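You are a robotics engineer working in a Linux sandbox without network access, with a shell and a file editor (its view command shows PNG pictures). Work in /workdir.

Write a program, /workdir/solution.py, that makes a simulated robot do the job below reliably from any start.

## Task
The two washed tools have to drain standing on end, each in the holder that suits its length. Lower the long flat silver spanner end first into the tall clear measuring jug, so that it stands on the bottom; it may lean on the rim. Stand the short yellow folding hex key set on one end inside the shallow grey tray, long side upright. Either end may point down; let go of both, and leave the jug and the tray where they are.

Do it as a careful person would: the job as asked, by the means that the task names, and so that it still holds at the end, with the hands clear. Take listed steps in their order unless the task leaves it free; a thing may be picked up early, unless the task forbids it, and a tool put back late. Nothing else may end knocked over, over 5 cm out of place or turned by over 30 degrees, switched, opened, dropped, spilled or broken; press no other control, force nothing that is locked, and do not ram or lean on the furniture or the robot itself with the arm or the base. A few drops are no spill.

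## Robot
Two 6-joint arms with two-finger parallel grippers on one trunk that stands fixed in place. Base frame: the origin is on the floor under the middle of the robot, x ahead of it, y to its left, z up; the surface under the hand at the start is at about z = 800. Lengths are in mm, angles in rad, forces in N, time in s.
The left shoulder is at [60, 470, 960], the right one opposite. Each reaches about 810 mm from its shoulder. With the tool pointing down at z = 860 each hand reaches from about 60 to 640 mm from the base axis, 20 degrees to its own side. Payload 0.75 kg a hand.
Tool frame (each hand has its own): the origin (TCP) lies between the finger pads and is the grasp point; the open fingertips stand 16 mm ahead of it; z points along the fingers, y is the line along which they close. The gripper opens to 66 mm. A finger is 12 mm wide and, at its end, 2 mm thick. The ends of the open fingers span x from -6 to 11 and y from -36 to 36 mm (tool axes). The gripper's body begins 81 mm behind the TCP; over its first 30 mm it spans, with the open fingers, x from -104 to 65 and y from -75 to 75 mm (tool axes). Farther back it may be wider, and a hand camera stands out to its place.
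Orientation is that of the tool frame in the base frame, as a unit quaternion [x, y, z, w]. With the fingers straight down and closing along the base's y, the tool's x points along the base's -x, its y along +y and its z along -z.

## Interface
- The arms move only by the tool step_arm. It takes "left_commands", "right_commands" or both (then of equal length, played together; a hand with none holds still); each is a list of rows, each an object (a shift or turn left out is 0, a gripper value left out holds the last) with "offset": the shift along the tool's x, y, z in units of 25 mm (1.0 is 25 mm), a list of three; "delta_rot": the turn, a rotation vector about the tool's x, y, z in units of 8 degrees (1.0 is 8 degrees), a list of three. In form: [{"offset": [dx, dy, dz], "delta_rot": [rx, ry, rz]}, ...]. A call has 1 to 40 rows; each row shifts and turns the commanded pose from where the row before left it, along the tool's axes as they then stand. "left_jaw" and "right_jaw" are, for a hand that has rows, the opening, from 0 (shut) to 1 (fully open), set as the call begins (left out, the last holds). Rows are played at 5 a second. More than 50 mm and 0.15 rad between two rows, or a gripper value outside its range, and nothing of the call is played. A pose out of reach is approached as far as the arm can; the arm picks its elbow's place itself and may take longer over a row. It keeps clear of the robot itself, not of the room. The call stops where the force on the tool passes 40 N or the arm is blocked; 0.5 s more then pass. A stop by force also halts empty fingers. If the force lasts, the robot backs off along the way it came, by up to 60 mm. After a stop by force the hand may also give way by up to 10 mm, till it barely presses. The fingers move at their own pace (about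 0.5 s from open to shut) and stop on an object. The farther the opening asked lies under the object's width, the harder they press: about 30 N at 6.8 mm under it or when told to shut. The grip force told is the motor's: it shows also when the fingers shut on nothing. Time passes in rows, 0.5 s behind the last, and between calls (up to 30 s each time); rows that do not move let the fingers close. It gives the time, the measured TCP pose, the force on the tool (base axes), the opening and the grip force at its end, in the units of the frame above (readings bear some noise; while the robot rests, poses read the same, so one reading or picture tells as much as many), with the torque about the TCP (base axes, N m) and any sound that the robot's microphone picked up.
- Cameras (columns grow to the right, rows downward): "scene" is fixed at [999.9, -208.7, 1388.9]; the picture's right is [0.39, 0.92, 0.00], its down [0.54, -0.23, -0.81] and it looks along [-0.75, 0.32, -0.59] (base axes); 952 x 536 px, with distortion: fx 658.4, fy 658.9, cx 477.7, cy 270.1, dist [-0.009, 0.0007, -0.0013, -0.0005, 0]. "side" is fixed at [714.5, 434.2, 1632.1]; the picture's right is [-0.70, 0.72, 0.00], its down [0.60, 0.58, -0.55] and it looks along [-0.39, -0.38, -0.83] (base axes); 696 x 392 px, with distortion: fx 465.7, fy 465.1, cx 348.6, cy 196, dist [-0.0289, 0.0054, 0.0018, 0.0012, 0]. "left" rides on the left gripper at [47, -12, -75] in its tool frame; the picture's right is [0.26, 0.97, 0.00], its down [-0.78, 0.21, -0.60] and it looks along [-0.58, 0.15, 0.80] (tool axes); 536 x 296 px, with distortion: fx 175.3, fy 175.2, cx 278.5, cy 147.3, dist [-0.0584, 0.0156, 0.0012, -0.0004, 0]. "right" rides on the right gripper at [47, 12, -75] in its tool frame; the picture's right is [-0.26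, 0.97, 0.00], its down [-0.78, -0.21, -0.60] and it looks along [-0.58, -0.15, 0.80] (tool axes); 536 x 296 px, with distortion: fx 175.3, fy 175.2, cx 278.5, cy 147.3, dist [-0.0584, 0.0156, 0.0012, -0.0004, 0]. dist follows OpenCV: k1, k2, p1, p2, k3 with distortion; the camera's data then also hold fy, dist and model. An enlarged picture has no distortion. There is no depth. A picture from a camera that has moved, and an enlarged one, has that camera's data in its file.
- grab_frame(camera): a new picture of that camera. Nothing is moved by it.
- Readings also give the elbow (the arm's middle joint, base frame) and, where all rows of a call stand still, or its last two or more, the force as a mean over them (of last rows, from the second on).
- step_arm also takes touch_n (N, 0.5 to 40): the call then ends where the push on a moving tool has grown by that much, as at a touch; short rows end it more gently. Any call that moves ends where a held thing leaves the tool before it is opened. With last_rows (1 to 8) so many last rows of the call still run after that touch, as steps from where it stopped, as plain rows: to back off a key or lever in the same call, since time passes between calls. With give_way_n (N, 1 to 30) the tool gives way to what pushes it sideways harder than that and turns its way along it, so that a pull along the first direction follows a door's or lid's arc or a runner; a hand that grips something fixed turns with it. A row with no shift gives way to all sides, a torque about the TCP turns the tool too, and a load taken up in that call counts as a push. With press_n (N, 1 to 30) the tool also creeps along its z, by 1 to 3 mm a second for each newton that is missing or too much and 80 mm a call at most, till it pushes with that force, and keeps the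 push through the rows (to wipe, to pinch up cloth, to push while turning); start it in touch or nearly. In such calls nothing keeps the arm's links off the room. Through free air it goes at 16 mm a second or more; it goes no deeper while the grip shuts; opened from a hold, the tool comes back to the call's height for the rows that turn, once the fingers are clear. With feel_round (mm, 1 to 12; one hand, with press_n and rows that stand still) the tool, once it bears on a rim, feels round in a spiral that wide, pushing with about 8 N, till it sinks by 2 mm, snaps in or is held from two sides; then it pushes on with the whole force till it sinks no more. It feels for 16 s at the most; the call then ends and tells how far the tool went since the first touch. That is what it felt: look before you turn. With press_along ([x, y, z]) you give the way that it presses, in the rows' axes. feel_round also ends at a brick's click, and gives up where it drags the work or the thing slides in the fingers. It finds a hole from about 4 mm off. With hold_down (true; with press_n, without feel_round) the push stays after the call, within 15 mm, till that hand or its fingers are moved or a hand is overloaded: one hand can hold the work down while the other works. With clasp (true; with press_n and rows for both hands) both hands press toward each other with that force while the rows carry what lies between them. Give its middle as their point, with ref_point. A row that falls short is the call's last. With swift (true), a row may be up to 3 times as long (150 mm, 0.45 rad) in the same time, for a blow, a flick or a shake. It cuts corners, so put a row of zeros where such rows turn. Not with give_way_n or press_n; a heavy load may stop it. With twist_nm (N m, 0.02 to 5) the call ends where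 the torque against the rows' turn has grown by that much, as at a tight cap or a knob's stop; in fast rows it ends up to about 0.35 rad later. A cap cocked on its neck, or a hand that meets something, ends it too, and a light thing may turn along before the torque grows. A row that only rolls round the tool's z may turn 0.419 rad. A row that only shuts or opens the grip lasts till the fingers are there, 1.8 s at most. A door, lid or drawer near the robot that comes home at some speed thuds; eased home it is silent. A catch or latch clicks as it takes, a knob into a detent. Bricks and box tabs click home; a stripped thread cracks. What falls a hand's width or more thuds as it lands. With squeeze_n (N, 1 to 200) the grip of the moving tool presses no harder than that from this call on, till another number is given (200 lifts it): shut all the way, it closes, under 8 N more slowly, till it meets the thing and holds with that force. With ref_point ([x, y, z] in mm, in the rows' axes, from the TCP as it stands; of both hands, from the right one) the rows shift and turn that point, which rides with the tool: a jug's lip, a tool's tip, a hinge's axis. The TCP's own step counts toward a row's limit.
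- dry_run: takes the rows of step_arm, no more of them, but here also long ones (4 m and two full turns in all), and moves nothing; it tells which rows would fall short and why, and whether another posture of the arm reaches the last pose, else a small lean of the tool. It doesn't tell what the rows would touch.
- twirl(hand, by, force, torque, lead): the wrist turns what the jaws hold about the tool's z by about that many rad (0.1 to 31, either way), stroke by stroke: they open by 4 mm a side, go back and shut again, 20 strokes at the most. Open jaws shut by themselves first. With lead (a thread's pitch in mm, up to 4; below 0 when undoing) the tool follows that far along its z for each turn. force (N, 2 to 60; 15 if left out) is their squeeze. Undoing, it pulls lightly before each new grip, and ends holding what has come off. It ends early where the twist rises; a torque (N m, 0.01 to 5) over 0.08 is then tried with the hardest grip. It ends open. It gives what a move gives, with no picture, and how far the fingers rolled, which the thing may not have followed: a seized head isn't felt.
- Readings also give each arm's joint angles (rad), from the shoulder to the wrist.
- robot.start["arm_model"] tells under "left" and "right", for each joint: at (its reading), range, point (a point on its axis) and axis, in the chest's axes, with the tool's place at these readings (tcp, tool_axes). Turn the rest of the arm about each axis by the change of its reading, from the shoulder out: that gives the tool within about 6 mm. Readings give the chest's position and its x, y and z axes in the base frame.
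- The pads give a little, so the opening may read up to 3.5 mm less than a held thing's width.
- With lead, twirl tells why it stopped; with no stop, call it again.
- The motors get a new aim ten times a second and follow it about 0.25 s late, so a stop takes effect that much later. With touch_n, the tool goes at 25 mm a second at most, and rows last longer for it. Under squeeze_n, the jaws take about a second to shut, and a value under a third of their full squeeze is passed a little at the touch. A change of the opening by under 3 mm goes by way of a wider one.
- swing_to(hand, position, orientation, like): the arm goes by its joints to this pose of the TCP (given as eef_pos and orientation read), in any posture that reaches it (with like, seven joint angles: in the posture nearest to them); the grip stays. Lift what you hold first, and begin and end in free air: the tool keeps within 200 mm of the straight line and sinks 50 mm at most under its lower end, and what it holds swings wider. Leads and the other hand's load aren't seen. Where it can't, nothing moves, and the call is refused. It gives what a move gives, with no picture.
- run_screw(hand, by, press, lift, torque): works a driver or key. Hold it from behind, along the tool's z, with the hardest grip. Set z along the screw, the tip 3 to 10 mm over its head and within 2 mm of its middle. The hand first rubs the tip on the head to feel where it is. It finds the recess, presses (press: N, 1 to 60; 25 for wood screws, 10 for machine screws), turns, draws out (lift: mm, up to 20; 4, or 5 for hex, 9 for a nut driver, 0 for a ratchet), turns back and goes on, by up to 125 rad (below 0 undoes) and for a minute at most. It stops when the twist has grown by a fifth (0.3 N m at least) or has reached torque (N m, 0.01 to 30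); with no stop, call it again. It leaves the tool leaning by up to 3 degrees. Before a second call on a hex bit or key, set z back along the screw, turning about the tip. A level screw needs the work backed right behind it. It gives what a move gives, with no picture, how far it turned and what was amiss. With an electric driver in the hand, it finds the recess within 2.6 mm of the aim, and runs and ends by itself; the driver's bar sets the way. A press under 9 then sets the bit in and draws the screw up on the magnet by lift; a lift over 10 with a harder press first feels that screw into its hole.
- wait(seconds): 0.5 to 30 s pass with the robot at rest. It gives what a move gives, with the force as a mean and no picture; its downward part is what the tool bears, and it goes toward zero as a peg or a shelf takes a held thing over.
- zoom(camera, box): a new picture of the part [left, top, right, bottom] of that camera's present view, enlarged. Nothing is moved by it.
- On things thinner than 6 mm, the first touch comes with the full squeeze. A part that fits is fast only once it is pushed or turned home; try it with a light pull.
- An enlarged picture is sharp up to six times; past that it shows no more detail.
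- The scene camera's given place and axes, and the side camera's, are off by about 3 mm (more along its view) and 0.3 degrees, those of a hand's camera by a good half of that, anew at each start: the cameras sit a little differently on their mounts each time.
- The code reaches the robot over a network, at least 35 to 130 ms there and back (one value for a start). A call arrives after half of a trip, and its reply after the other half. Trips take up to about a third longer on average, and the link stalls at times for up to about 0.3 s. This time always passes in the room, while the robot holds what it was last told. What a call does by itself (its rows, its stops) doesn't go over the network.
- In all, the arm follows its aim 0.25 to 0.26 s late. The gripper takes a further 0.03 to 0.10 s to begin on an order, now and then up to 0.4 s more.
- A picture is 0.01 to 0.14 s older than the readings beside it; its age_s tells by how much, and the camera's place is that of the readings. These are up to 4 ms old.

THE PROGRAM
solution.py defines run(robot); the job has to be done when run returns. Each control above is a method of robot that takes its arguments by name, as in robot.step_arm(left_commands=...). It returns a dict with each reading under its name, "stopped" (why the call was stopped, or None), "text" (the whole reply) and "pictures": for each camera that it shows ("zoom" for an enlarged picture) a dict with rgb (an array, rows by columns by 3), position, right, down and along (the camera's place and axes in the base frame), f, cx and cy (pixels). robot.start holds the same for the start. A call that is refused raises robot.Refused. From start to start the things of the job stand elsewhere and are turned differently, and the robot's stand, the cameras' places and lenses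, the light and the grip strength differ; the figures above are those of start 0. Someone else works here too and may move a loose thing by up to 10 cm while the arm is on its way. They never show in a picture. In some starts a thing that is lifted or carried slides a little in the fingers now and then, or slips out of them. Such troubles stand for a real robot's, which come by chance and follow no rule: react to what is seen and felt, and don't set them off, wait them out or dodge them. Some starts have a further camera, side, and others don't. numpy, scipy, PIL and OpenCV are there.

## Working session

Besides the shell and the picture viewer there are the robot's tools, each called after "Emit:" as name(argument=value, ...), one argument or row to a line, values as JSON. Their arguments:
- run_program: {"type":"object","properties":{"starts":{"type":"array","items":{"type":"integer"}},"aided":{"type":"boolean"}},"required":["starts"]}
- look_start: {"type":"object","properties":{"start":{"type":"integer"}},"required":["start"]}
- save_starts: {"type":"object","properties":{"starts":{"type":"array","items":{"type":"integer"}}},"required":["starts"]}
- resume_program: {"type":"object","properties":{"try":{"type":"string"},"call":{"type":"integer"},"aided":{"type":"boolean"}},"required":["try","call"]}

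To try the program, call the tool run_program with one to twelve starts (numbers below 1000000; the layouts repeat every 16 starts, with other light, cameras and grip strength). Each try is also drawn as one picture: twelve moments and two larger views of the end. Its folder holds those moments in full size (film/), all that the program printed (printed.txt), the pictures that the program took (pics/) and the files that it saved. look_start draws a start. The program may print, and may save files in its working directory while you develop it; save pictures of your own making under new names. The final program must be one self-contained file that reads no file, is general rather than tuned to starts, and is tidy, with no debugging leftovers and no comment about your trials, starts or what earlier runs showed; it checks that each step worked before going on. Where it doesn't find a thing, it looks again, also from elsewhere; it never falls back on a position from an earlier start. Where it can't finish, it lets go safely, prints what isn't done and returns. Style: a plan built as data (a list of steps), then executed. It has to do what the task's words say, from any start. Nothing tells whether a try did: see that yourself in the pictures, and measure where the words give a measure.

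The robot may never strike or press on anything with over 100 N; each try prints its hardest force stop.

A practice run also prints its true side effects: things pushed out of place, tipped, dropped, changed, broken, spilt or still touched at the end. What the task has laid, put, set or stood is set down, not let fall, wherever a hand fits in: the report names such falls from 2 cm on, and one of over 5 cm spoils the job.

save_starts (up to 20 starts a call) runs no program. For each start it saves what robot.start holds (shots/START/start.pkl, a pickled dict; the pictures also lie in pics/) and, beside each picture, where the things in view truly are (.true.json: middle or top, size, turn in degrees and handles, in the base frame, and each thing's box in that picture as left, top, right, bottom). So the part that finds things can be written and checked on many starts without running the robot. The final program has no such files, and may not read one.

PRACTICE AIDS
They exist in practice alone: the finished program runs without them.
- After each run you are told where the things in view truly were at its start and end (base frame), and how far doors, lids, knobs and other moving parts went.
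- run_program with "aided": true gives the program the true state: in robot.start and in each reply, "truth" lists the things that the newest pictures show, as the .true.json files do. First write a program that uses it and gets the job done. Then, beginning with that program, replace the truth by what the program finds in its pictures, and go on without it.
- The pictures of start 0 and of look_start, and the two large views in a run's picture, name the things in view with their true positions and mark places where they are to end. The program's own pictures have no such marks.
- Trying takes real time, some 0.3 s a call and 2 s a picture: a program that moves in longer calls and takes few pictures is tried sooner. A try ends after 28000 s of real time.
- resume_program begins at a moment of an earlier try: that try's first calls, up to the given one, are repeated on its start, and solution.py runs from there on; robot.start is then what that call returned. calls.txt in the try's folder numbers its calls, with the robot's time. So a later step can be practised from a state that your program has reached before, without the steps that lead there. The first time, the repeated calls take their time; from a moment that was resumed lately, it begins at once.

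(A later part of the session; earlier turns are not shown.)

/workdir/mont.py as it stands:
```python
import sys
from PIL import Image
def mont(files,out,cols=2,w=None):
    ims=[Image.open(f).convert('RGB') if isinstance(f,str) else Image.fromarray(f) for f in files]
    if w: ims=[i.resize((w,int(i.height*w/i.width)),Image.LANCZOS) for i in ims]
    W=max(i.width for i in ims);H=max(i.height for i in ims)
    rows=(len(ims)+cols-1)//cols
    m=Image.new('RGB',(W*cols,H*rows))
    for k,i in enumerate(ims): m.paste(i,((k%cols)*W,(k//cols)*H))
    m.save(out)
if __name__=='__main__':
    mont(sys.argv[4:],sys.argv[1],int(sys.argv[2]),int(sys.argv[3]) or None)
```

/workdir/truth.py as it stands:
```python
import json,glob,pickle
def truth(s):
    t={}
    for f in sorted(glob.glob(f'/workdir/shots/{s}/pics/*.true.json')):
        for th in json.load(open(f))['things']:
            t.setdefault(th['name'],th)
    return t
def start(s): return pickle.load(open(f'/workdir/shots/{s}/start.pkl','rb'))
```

View /workdir/pics/a.png

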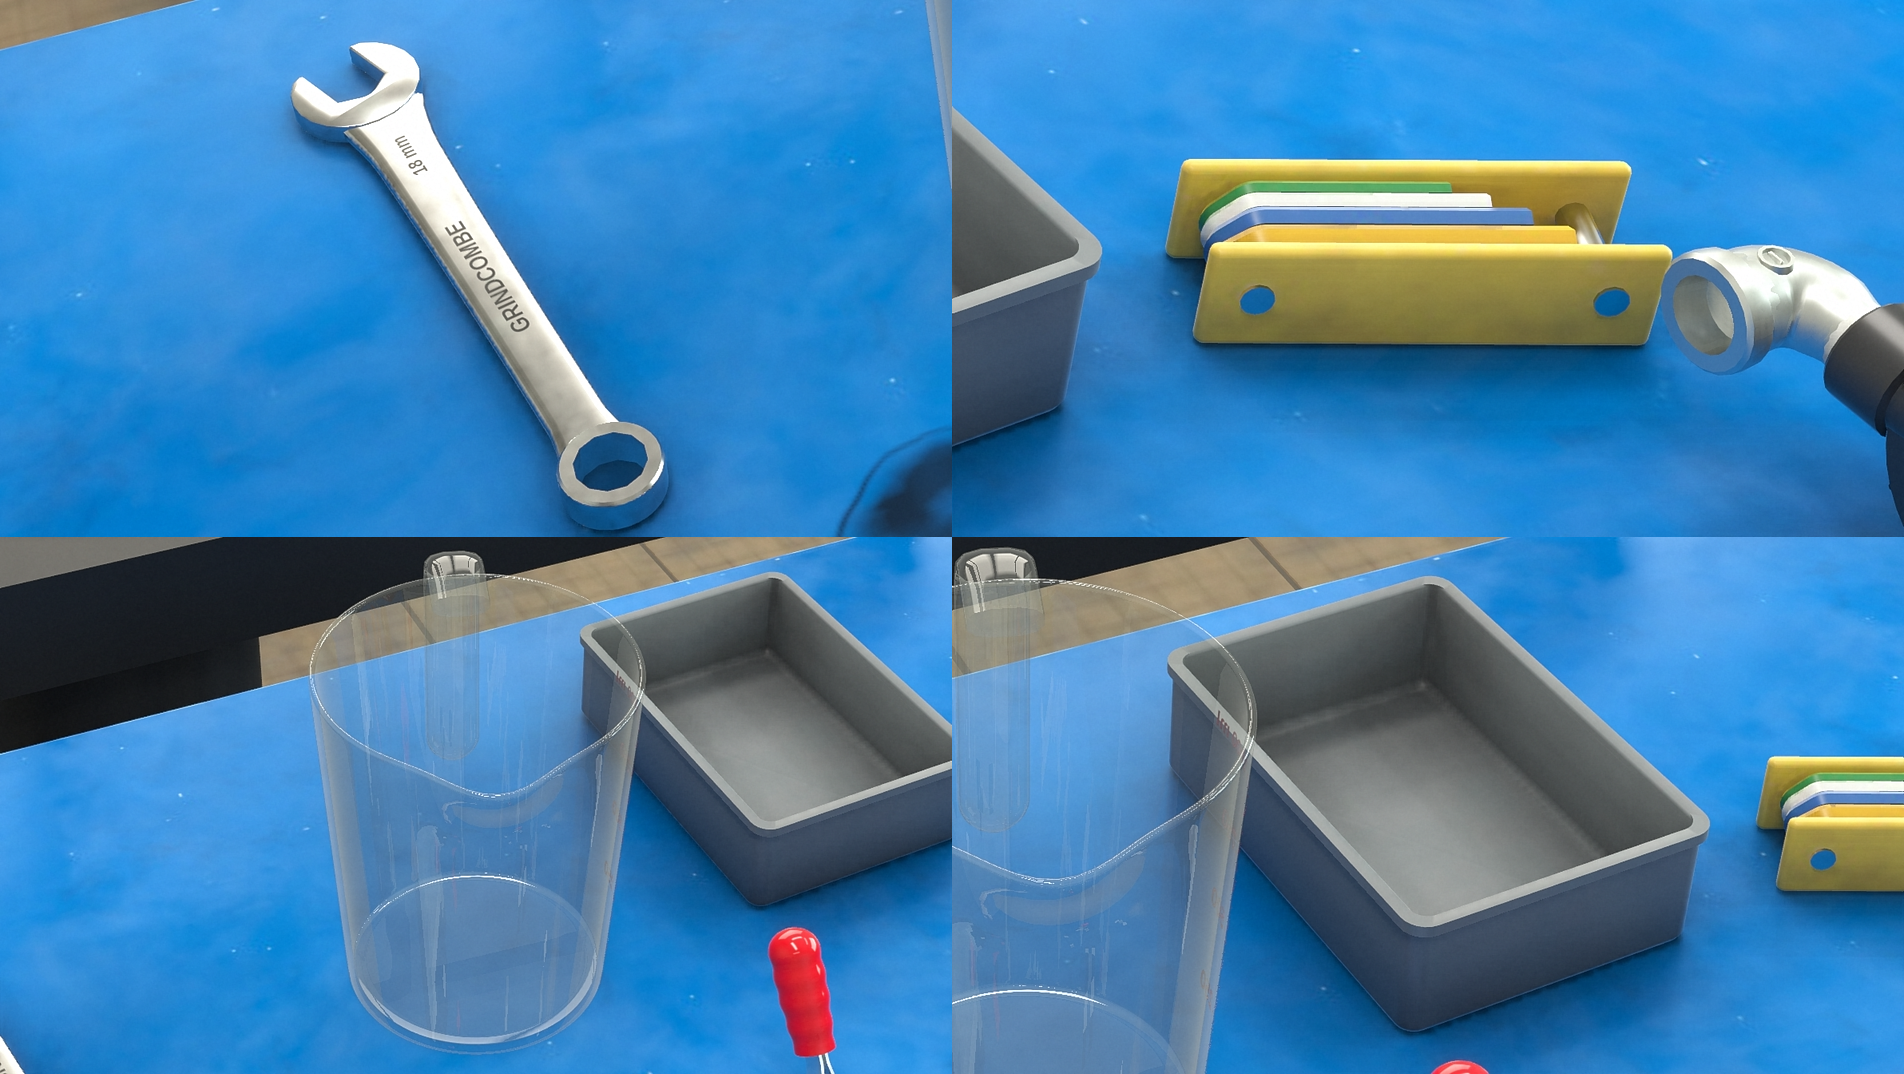

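View /workdir/pics/b.png

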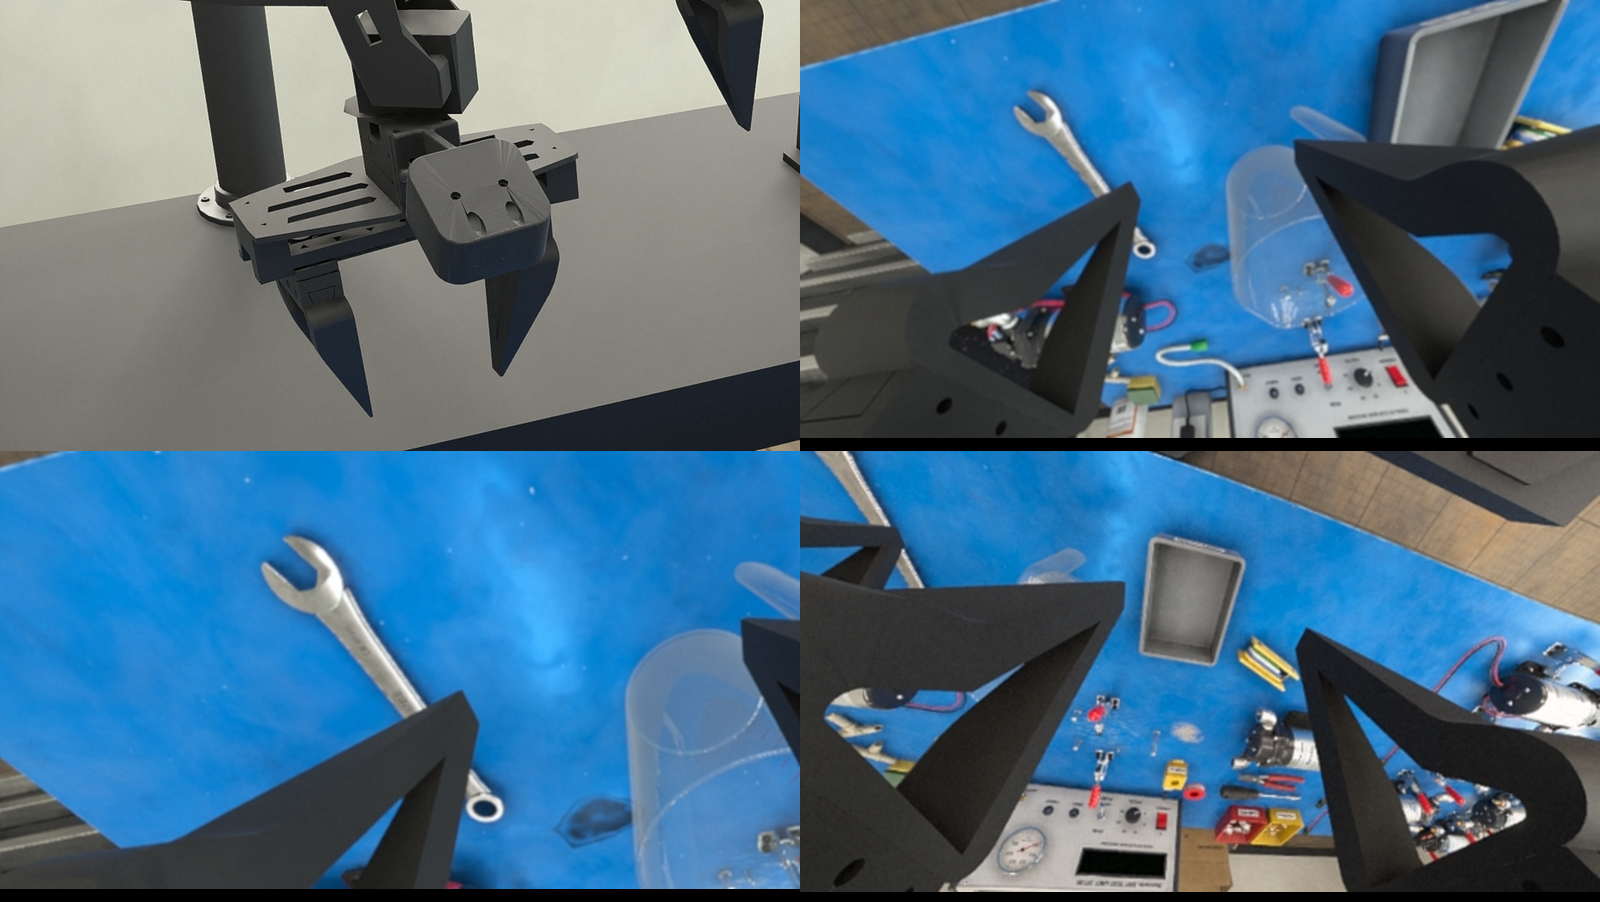

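```bash
mkdir -p /workdir/dev; cd /workdir; cat > dev/kin.py <<'E'
import numpy as np, pickle
from scipy.spatial.transform import Rotation as Rot
def rx(a): c,s=np.cos(a),np.sin(a); return np.array([[1,0,0],[0,c,-s],[0,s,c]])
def ry(a): c,s=np.cos(a),np.sin(a); return np.array([[c,0,s],[0,1,0],[-s,0,c]])
def rz(a): c,s=np.cos(a),np.sin(a); return np.array([[c,-s,0],[s,c,0],[0,0,1]])
def pose(R=np.eye(3),p=(0,0,0)):
    T=np.eye(4);T[:3,:3]=R;T[:3,3]=p;return T
inv=np.linalg.inv
def rpose(r,h): return pose(Rot.from_quat(r[h+'_orientation']).as_matrix(),r[h+'_eef_pos'])
def rq(r,h): return np.delete(np.array(r[h+'_joint angles']),2)
L1,L2,L3,OFF=305.9,300.,199.7,0.1974
LIM=np.array([[-3.054,3.054],[-1.815,1.2217],[.035,3.1],[-3.054,3.054],[-1.83,2.199],[-3.054,3.054]])
def fk(q,h):
    s=1 if h=='right' else -1
    S=np.array([60,-470*s,960.]);B=rz(s*q[0])
    E=S+B@ry(q[1]+OFF)[:,2]*L1;F=B@ry(q[1]+q[2]);W=E+F[:,2]*L2
    R=F@rz(s*q[3])@ry(q[4])@rz(s*q[5])
    return pose(R,W+R[:,2]*L3)
def ik(T,h):
    s=1 if h=='right' else -1
    d=T[:3,3]-T[:3,2]*L3-[60,-470*s,960.]
    D=np.linalg.norm(d)
    if D>L1+L2-1: return None
    el=np.arctan2(np.hypot(d[0],d[1]),d[2])
    a=el-np.arccos((L1**2+D**2-L2**2)/(2*L1*D));b=el+np.arccos((L2**2+D**2-L1**2)/(2*L2*D))
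    az=np.arctan2(d[1],d[0]);M=(rz(az)@ry(b)).T@T[:3,:3]
    return np.array([s*az,a-OFF,b-a+OFF,s*np.arctan2(M[1,2],M[0,2]),np.arccos(M[2,2]),s*np.arctan2(M[2,1],-M[2,0])])
def rows(poses):
    out=[]
    for A,B in zip(poses,poses[1:]):
        D=inv(A)@B
        out.append({'offset':(D[:3,3]/25).tolist(),'delta_rot':(Rot.from_matrix(D[:3,:3]).as_rotvec()/np.radians(8)).tolist()})
    return out
def gap(A,B):
    D=inv(A)@B; return np.linalg.norm(D[:3,3]),Rot.from_matrix(D[:3,:3]).magnitude()
def line(A,B,mm=25,rad=.1):
    d,a=gap(A,B);n=int(max(d/mm,a/rad))+1
    w=Rot.from_matrix(A[:3,:3].T@B[:3,:3]).as_rotvec()
    return [pose(A[:3,:3]@Rot.from_rotvec(w*t).as_matrix(),A[:3,3]*(1-t)+B[:3,3]*t) for t in np.linspace(0,1,n+1)]
class Bot:
    def __init__(s,robot): s.robot=robot;s.r=robot.start;s.log=[]
    def play(s,h,poses,**k):
        R=rows(poses)
        for i in range(0,len(R),40):
            s.r=s.robot.step_arm(**{h+'_commands':R[i:i+40]},**k)
            if s.r['stopped']: print('STOP',s.r['stopped']);break
        return s.r
    def T(s,h): return rpose(s.r,h)
    def move(s,h,B,n=2,mm=25,**k):
        for i in range(n):
            s.play(h,line(s.T(h),B,mm),**k)
            if s.r['stopped']:break
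    def jmove(s,h,q1,**k):
        q0=rq(s.r,h)
        n=2
        while True:
            P=[fk(q0+(q1-q0)*t,h) for t in np.linspace(0,1,n+1)]
            g=np.array([gap(a,b) for a,b in zip(P,P[1:])]).max(0)
            if g[0]<35 and g[1]<.12:break
            n+=1
        return s.play(h,P,**k)
    def pic(s,tag,cam,box=None):
        r=s.robot.grab_frame(camera=cam) if box is None else s.robot.zoom(camera=cam,box=box)
        p=list(r['pictures'].values())[0]
        s.log.append(dict(tag=tag,cam=cam,pic=p,read={k:v for k,v in s.r.items() if k not in('pictures','truth','text','arm_model')},truth=r.get('truth')));return p
    def zoom_at(s,tag,cam,P,rad):
        c=s.robot.start['pictures'][cam];d=np.array(P)-c['position'];z=d@c['along']
        u=np.array([c['cx']+c['f']*(d@c['right'])/z,c['cy']+c['f']*(d@c['down'])/z]);w=c['f']*rad/z
        H,W=c['rgb'].shape[:2]
        try: return s.pic(tag,cam,[int(max(0,u[0]-w)),int(max(0,u[1]-w)),int(min(W,u[0]+w)),int(min(H,u[1]+w))])
        except s.robot.Refused as e: print(e)
    def save(s): pickle.dump(s.log,open('log.pkl','wb'))
E
cat dev/kin.py > solution.py; cat >> solution.py <<'E'
def run(robot):
    b=Bot(robot)
    for h in ('left','right'): print(h,gap(fk(rq(b.r,h),h),b.T(h)),ik(b.T(h),h)-rq(b.r,h))
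    D=ry(np.pi)
    b.move('right',pose(D,[330,-330,1080]))
    c=robot.start['pictures']['scene']
    T={t['name']:t for t in robot.start['truth']}
    tray=np.array(T['hose clips tray']['centre'])
    h='left'
    for yaw,tilt,dz,off in [(0,0,180,0),(0,0,140,0),(0,0,220,0),(0,0,180,0),(-60,0,180,0),(-120,0,180,0),(-180,0,180,0),(60,0,180,0),(0,30,180,0),(0,-30,180,0),(-60,30,180,0),(-60,-30,180,0),(-120,30,180,0),(60,-30,180,0),(-170,-55,180,0),(-110,55,180,0),(170,55,180,0),(0,0,180,0)]:
        R=rz(np.radians(yaw))@D@ry(np.radians(tilt))
        P=tray-R[:,2]*dz+R[:,0]*30; P[2]=max(P[2],990)
        G=pose(R,P);q=ik(G,h)
        if q is None or (q<LIM[:,0]+.05).any() or (q>LIM[:,1]-.05).any() or q[4]<.2: print('skip',yaw,tilt,q);continue
        b.jmove(h,q); e0=gap(b.T(h),G); b.move(h,G,1); b.r=robot.wait(seconds=.5)
        print(yaw,tilt,np.round(e0,3),np.round(gap(b.T(h),G),3),np.round(q,2),np.round(rq(b.r,h),2),b.r['left_force'],b.r['time'])
        b.pic('hand',h); b.zoom_at('grip','scene',P-R[:,2]*80,140)
    b.move(h,pose(D,[330,330,1150]))
    h='right'
    P=np.array([400,-170,1000.])
    az=np.arctan2(*(P-c['position'])[1::-1])
    for yaw in (az-np.pi,az-np.pi/2,):
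        v=P-[0,0,-60]-c['position'];v/=np.linalg.norm(v)
        side=np.cross(v,[0,0,1]);side/=np.linalg.norm(side);dn=np.cross(v,side)
        R=np.c_[v,np.cross(dn,v),dn] if yaw==az-np.pi else np.c_[np.cross(-v,dn),-v,dn]
        G=pose(R,P);q=ik(G,h);print(q)
        if q is None: continue
        b.jmove(h,q);b.move(h,G,1);b.zoom_at('ortho','scene',P-R[:,2]*90,130)
    b.save()
E
```

```text
(no output)
```

Emit:
run_program(
  starts=[0],
  aided=true,
)

```text
start 0: the program ran to its end; ended at 91 s after 80 calls; force stops 0; side effects: none; picture: runs/003_start0/film.png
truly, at the start (base frame, mm): spanner middle [419.0, -162.0, 805.0], turned -169.0 degrees; jug top [458.0, 32.0, 804.0], turned 162.0 degrees; hex key set middle [470.0, 345.0, 814.0], turned 66.0 degrees; clip tray top [400.0, 196.0, 804.0], turned -87.0 degrees; measuring jug middle [444.0, 36.0, 872.0], turned 162.0 degrees; hose clips tray middle [400.0, 196.0, 822.0], turned -87.0 degrees; test front clamp lever middle [595.0, 100.0, 851.0], turned to 42.0 degrees (shut 0.0, open 42.0); test front clamp arm middle [637.0, 100.0, 845.0], turned to 80.0 degrees (shut 0.0, open 80.0); loose bypass pump outlet elbow middle [553.0, 371.0, 851.0], turned to 0.0 degrees (shut 0.0, open -90.0); pressure switch pump middle [614.0, -291.0, 847.0], turned -90.0 degrees; loose switch pump outlet elbow middle [553.0, -364.0, 851.0], turned to 0.0 degrees (shut 0.0, open -90.0); black pump lead middle [692.0, -197.0, 806.0]; red pump lead middle [689.0, -203.0, 806.0]; long brass hose barb middle [546.0, -393.0, 851.0], turned 90.0 degrees
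truly, at the end (base frame, mm): spanner middle [419.0, -162.0, 805.0], turned -169.0 degrees; jug top [458.0, 32.0, 804.0], turned 162.0 degrees; hex key set middle [470.0, 345.0, 814.0], turned 66.0 degrees; clip tray top [400.0, 196.0, 804.0], turned -87.0 degrees; measuring jug middle [444.0, 36.0, 872.0], turned 162.0 degrees; pressure switch pump middle [614.0, -291.0, 847.0], turned -90.0 degrees; loose switch pump outlet elbow middle [553.0, -364.0, 851.0], turned to 0.0 degrees (shut 0.0, open -90.0); long brass hose barb middle [546.0, -393.0, 851.0], turned 90.0 degrees; red pump lead middle [689.0, -203.0, 806.0]; black pump lead middle [692.0, -197.0, 806.0]; test front clamp lever middle [595.0, 100.0, 851.0], turned to 42.0 degrees (shut 0.0, open 42.0); hose clips tray middle [400.0, 196.0, 822.0], turned -87.0 degrees; loose bypass pump outlet elbow middle [553.0, 371.0, 851.0], turned to 0.0 degrees (shut 0.0, open -90.0); loose switch pump inlet elbow middle [677.0, -364.0, 851.0], turned to 0.0 degrees (shut 0.0, open -90.0); test front clamp arm middle [637.0, 100.0, 845.0], turned to 80.0 degrees (shut 0.0, open 80.0); long brass hose barb middle [684.0, -393.0, 851.0], turned 90.0 degrees
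truly, parts that move: test front clamp lever turns from 0 (shut) to 42 (open) degrees: 42 at the start, 42 to 42 on the way, 42 at the end; test front clamp arm turns from 0 (shut) to 80 (open) degrees: 80 at the start, 80 to 80 on the way, 80 at the end; loose bypass pump outlet elbow turns from 0 (shut) to -90 (open) degrees: 0 at the start, 0 to 0 on the way, 0 at the end; loose switch pump outlet elbow turns from 0 (shut) to -90 (open) degrees: 0 at the start, 0 to 0 on the way, 0 at the end; loose switch pump inlet elbow turns from 0 (shut) to -90 (open) degrees: 0 at the start, 0 to 0 on the way, 0 at the end; loose bypass pump inlet elbow turns from 0 (shut) to -90 (open) degrees: 0 at the start, 0 to 0 on the way, 0 at the end; test rear clamp arm turns from 0 (shut) to 80 (open) degrees: 80 at the start, 80 to 80 on the way, 80 at the end
left (np.float64(0.7144530292485027), 0.002122280289107615) [ 0.00047933 -0.00266612  0.00234956 -0.00192303 -0.00058737  0.00030675]
right (np.float64(0.9302456462564889), 0.0035356476592087733) [ 1.26170121e-05 -2.77928956e-03  1.98128825e-03 -1.70939538e-03
 -2.30155690e-03 -1.44850977e-04]
0 0 [7.876 0.01 ] [1.769 0.004] [ 0.72  0.19  1.51 -0.    1.43  0.72] [0.72 0.2  1.52 0.   1.43 0.72] [1.7, -2.8, 6.5] 7.4
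0 0 [1.634 0.004] [1.752 0.002] [ 0.72  0.2   1.55 -0.    1.4   0.72] [0.72 0.2  1.55 0.   1.39 0.72] [3.2, -1.9, 6.7] 10.3
0 0 [10.546  0.027] [5.158 0.015] [ 0.72  0.18  1.39 -0.    1.56  0.72] [ 0.73  0.2   1.39 -0.    1.57  0.73] [3.0, -1.7, -2.8] 13.4
0 0 [3.604 0.004] [0.539 0.006] [ 0.72  0.19  1.51 -0.    1.43  0.72] [0.72 0.19 1.52 0.   1.43 0.72] [13.7, -12.1, 3.5] 16.3
-60 0 [0.815 0.006] [1.627 0.006] [ 0.65  0.18  1.54  0.    1.43 -0.4 ] [ 0.65  0.18  1.54 -0.    1.42 -0.4 ] [13.6, -10.3, 3.0] 20.6
-120 0 [9.725 0.016] [0.482 0.005] [ 0.61  0.26  1.42  0.    1.46 -1.48] [ 0.61  0.26  1.42  0.    1.46 -1.49] [-13.2, 8.0, -5.3] 24.9
-180 0 [1.806 0.008] [0.678 0.006] [ 0.64  0.36  1.28  0.    1.51 -2.5 ] [ 0.64  0.36  1.27 -0.    1.51 -2.51] [-14.4, 11.9, -5.8] 29.3
60 0 [11.361  0.023] [0.482 0.005] [ 0.75  0.29  1.37 -0.    1.48  1.79] [ 0.75  0.29  1.37 -0.    1.48  1.8 ] [14.5, -13.0, 3.6] 39.0
skip 0 30 None
0 -30 [4.532 0.019] [2.482 0.015] [ 1.15 -0.14  2.05 -0.55  1.06  1.38] [ 1.15 -0.14  2.06 -0.56  1.06  1.38] [2.9, -10.7, 3.1] 43.7
skip -60 30 None
-60 -30 [2.766 0.017] [1.255 0.007] [ 0.36 -0.31  2.22  0.43  0.86 -0.91] [ 0.35 -0.31  2.23  0.44  0.85 -0.92] [12.4, -2.5, 1.9] 48.6
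-120 30 [3.788 0.008] [1.508 0.006] [ 1.02  0.48  1.2  -0.46  1.71 -1.09] [ 1.02  0.48  1.2  -0.47  1.71 -1.09] [-10.7, 17.2, -4.2] 54.1
60 -30 [1.224 0.008] [0.272 0.004] [ 1.1   0.59  1.03 -0.44  1.81  2.11] [ 1.1   0.59  1.03 -0.44  1.81  2.11] [-8.9, 20.5, -5.3] 62.3
skip -170 -55 None
skip -110 55 None
170 55 [3.19  0.022] [1.66  0.012] [ 1.35 -0.28  2.41 -1.18  0.96 -1.26] [ 1.35 -0.28  2.42 -1.18  0.96 -1.26] [1.1, -12.8, -1.6] 72.3
0 0 [3.64  0.017] [1.36  0.013] [ 0.72  0.19  1.51 -0.    1.43  0.72] [0.72 0.19 1.52 0.01 1.44 0.73] [-9.9, 10.4, -4.3] 80.8
[ 0.8972302   0.13869941  1.67993115 -0.46578457  1.06850218  1.13640701]
[ 0.8972302   0.13869941  1.67993115 -0.46578457  1.06850218  2.70720333]
```

```bash
cd /workdir; cat > dev/v.py <<'E'
import numpy as np, cv2, pickle, sys
sys.path[:0]=['/workdir','/workdir/dev']
from kin import *
from mont import mont
def proj(c,P):
    d=np.asarray(P,float)-c['position'];z=d@c['along'];x=d@c['right']/z;y=d@c['down']/z
    k1,k2,p1,p2,k3=c.get('dist',[0]*5);r=x*x+y*y;g=1+r*(k1+r*k2)
    return np.stack([c['cx']+c['f']*(x*g+2*p1*x*y+p2*(r+2*x*x)),c['cy']+c.get('fy',c['f'])*(y*g+p1*(r+2*y*y)+2*p2*x*y)],-1)
def tf(T,P): return np.asarray(P,float)@T[:3,:3].T+T[:3,3]
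def poly(im,c,P,col=(255,0,255),closed=True,k=1):
    P=np.asarray(P,float)
    if closed:P=np.r_[P,P[:1]]
    Q=np.concatenate([np.linspace(a,b,8) for a,b in zip(P,P[1:])])
    cv2.polylines(im,[np.round(((proj(c,Q)+.5)*k-.5)*16).astype(np.int32)],False,col,1,cv2.LINE_AA,4)
E
cat > dev/t1.py <<'E'
from v import *
L=pickle.load(open('/workdir/runs/003_start0/log.pkl','rb'))
ims=[]
Tt=pose(rz(np.radians(-87)),[400,196,800])
Th=pose(rz(np.radians(66)),[470,345,800])
for l in L:
    if l['tag']=='hand':
        im=l['pic']['rgb'].copy()
        poly(im,l['pic'],tf(Tt,[[-52.5,-75,45],[52.5,-75,45],[52.5,75,45],[-52.5,75,45]]))
        poly(im,l['pic'],tf(Th,[[-52.5,-18,28],[52.5,-18,28],[52.5,18,28],[-52.5,18,28]]))
        ims.append(im)
mont(ims[:12],'/workdir/pics/a.png',3)
ims=[]
for l in L:
    if l['tag']=='ortho':
        im=l['pic']['rgb'].copy();T=rpose(l['read'],'right');im=(255*(im/255.)**.6).astype(np.uint8)
        ax=1 if not ims else 0
        for a in range(-100,101,20):
            p=np.zeros((2,3));p[:,ax]=a;p[:,2]=[20,-200];poly(im,l['pic'],tf(T,p),(255,0,0) if a%100 else (0,255,0),False)
        for a in range(-200,21,20):
            p=np.zeros((2,3));p[:,2]=a;p[:,ax]=[-100,100];poly(im,l['pic'],tf(T,p),(255,0,0) if a%100 else (0,255,0),False)
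        ims.append(im[:,200:750])
mont(ims,'/workdir/pics/b.png',2,800)
E
cd dev; python3 t1.py
```

```text
(no output)
```

View /workdir/pics/a.png

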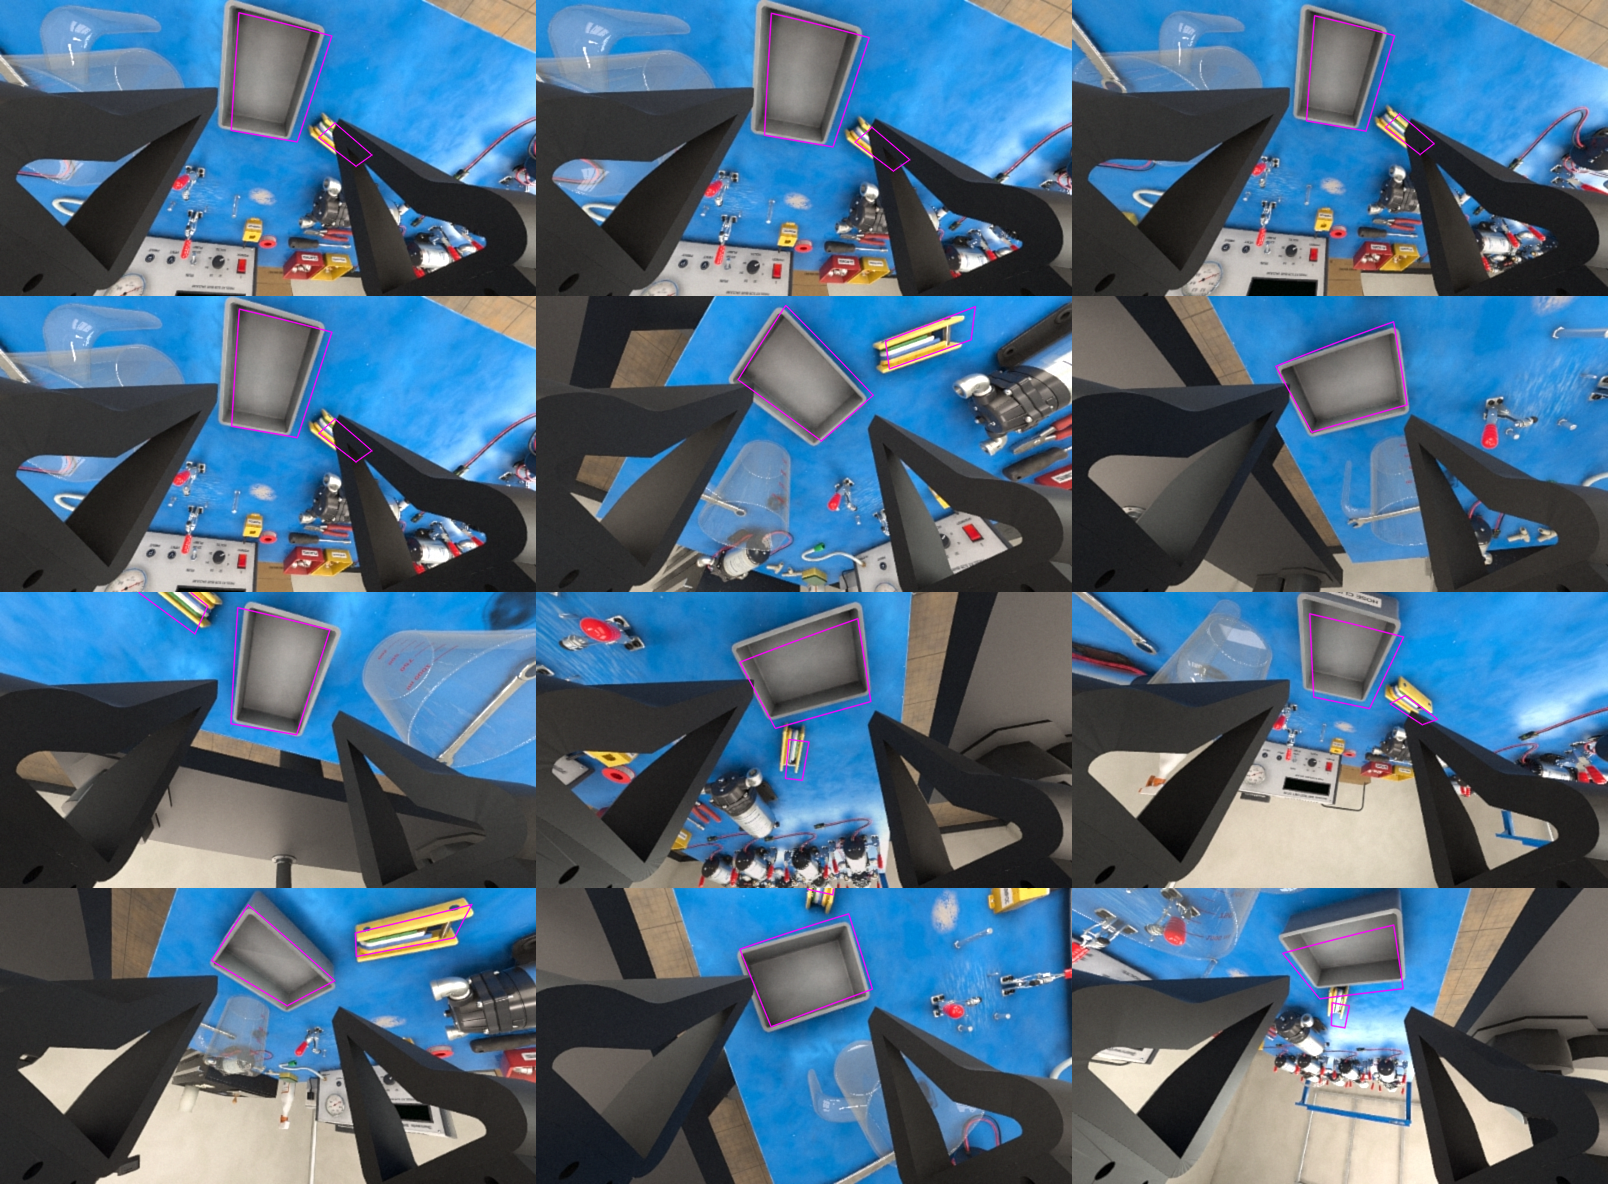

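View /workdir/pics/b.png

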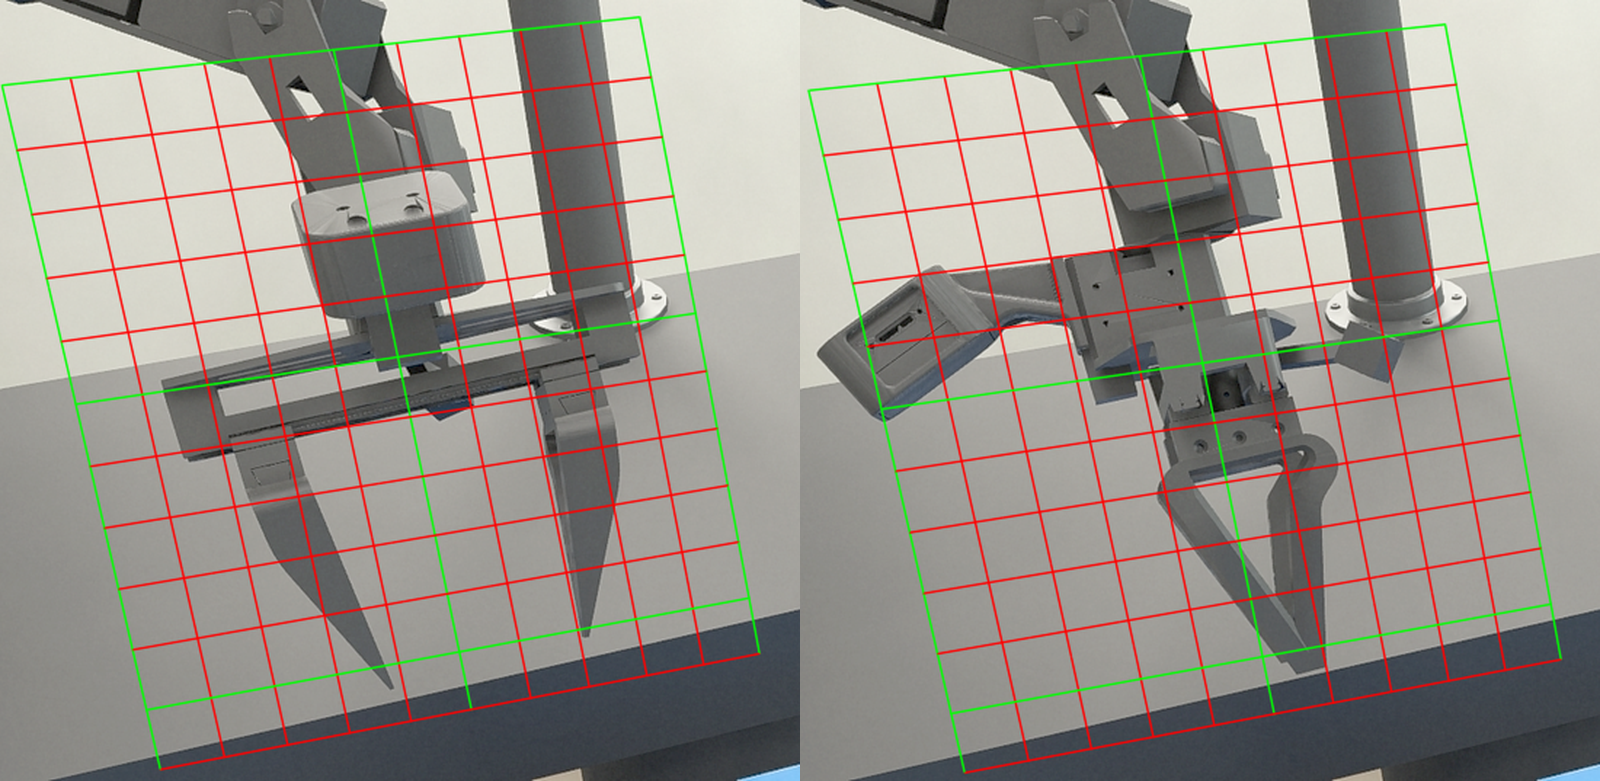

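```bash
cd /workdir/dev; cat > t2.py <<'E'
from v import *
L=dict(pickle.load(open('/workdir/runs/002_start0/log.pkl','rb'))[:4])
def rect(c,T,x0,x1,y0,y1,k):
    X,Y=np.meshgrid(np.arange(x0,x1,1/k),np.arange(y0,y1,1/k))
    u=proj(c,tf(T,np.stack([X,Y,0*X],-1))).astype(np.float32)
    im=cv2.remap(c['rgb'],u[...,0],u[...,1],cv2.INTER_CUBIC);o=im.copy()
    for x in range(x0,x1,10): cv2.line(o,((x-x0)*k,0),((x-x0)*k,9999),(255,0,0) if x%50 else (255,255,0),1)
    for y in range(y0,y1,10): cv2.line(o,(0,(y-y0)*k),(9999,(y-y0)*k),(255,0,0) if y%50 else (255,255,0),1)
    return cv2.addWeighted(im,.6,o,.4,0)
a=rect(L['spanner']['pictures']['zoom'],pose(rz(np.radians(-169)),[419,-162,809]),-130,130,-40,40,6)
b=rect(L['hex key set']['pictures']['zoom'],pose(rz(np.radians(66)),[470,345,828]),-70,70,-40,40,6)
c=rect(L['measuring jug']['pictures']['zoom'],pose(rz(np.radians(162)),[458,32,945]),-90,130,-70,70,3)
d=rect(L['measuring jug']['pictures']['zoom'],pose(rz(np.radians(162)),[458,32,803]),-70,70,-70,70,3)
e=rect(L['hose clips tray']['pictures']['zoom'],pose(rz(np.radians(-87+90)),[400,196,845]),-90,90,-70,70,3)
m=np.zeros((480*2+420,1620,3),np.uint8);m[:480,:1560]=a;m[480:960,:840]=b;m[960:,:660]=c;m[960:,660:1080]=d;m[960:,1080:]=e
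mont([m],'/workdir/pics/a.png',1)
E
python3 t2.py
```

```text
(no output)
```

View /workdir/pics/a.png

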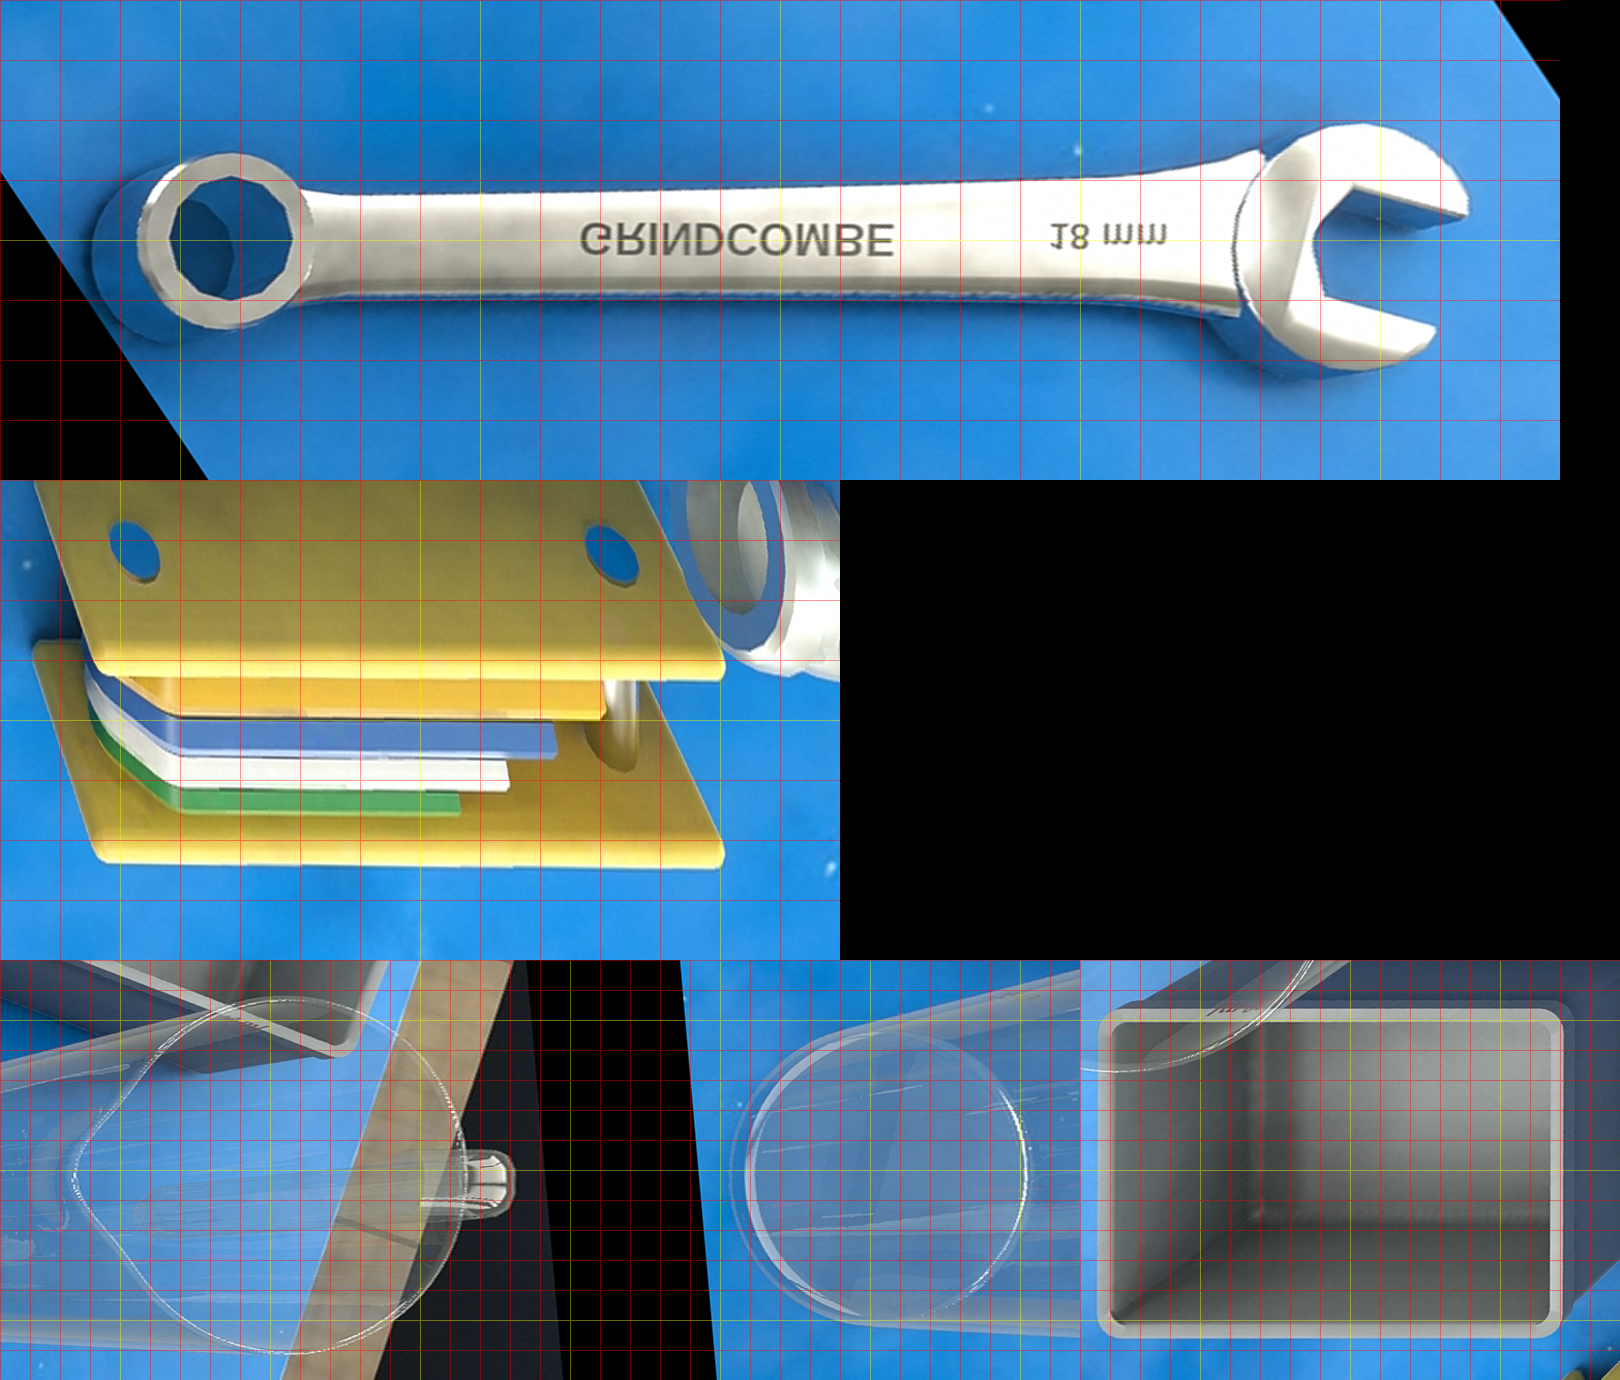

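```bash
cd /workdir/dev; cat > t3.py <<'E'
from v import *
from truth import *
def ray(c,u): 
    d=c['along']+c['right']*(u[0]-c['cx'])/c['f']+c['down']*(u[1]-c['cy'])/c['f'];return c['position'],d/np.linalg.norm(d)
def tri(obs):
    A=0;b=0
    for s,u in obs:
        o,d=ray(start(s)['pictures']['scene'],u);M=np.eye(3)-np.outer(d,d);A=A+M;b=b+M@o
    return np.linalg.solve(A,b).round()
print('plate top front left',tri([(0,(707,169)),(1,(1858-952,376)),(4,(718,170)),(7,(1754-952,753-536)),(12,(850,268)),(14,(882,806-536))]))
print('plate top front right',tri([(1,(1110-952,184)),(4,(44,386)),(7,(1002-952,758-536)),(12,(90,170)),(14,(48,760-536))]))
print('plate bottom front right',tri([(1,(1117-952,212)),(4,(65,418)),(7,(1018-952,785-536)),(12,(104,197)),(14,(61,792-536))]))
print('pole foot',tri([(1,(1500-952,151)),(4,(374,160)),(7,(1388-952,629-536)),(12,(489,67)),(14,(473,660-536))]))
for s,u in [(0,(60,374)),(1,(1128-952,235)),(2,(222,755-536)),(3,(1085-952,778-536)),(4,(141,414)),(5,(1254-952,92)),(6,(143,906-536)),(7,(1043-952,808-536)),(8,(304,91)),(9,(1148-952,373)),(11,(1054-952,811-536)),(12,(113,201)),(14,(87,814-536)),(15,(1656-952,716-536))]:
    o,d=ray(start(s)['pictures']['scene'],u);print(s,(o+d*(800-o[2])/d[2]).round(),truth(s)['test front clamp lever']['centre'])
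E
python3 t3.py; cat ../runs/003_start0/calls.txt | head -8 | cut -c1-300
```

```text
plate top front left [182. 595. 837.]
plate top front right [ 183. -600.  838.]
plate bottom front right [ 191. -595.  784.]
pole foot [-191.   -1.  845.]
0 [ 250. -459.  800.] [595.0, 100.0, 851.0]
1 [ 249. -508.  800.] [595.0, 50.0, 851.0]
2 [ 199. -575.  800.] [545.0, 0.0, 851.0]
3 [ 264. -504.  800.] [595.0, 50.0, 851.0]
4 [ 257. -503.  800.] [595.0, 50.0, 851.0]
5 [ 245. -468.  800.] [595.0, 100.0, 851.0]
6 [ 248. -455.  800.] [595.0, 100.0, 851.0]
7 [ 259. -522.  800.] [595.0, 50.0, 851.0]
8 [ 202. -509.  800.] [545.0, 50.0, 851.0]
9 [ 199. -457.  800.] [545.0, 100.0, 851.0]
11 [ 301. -559.  800.] [645.0, 0.0, 851.0]
12 [ 204. -564.  800.] [545.0, 0.0, 851.0]
14 [ 265. -516.  800.] [595.0, 50.0, 851.0]
15 [ 256. -514.  800.] [595.0, 50.0, 851.0]
1 3.3 s step_arm
2 4.3 s step_arm
3 5.6 s step_arm
4 6.4 s step_arm
5 7.4 s wait
6 7.5 s grab_frame
7 7.5 s zoom
8 8.5 s step_arm
```

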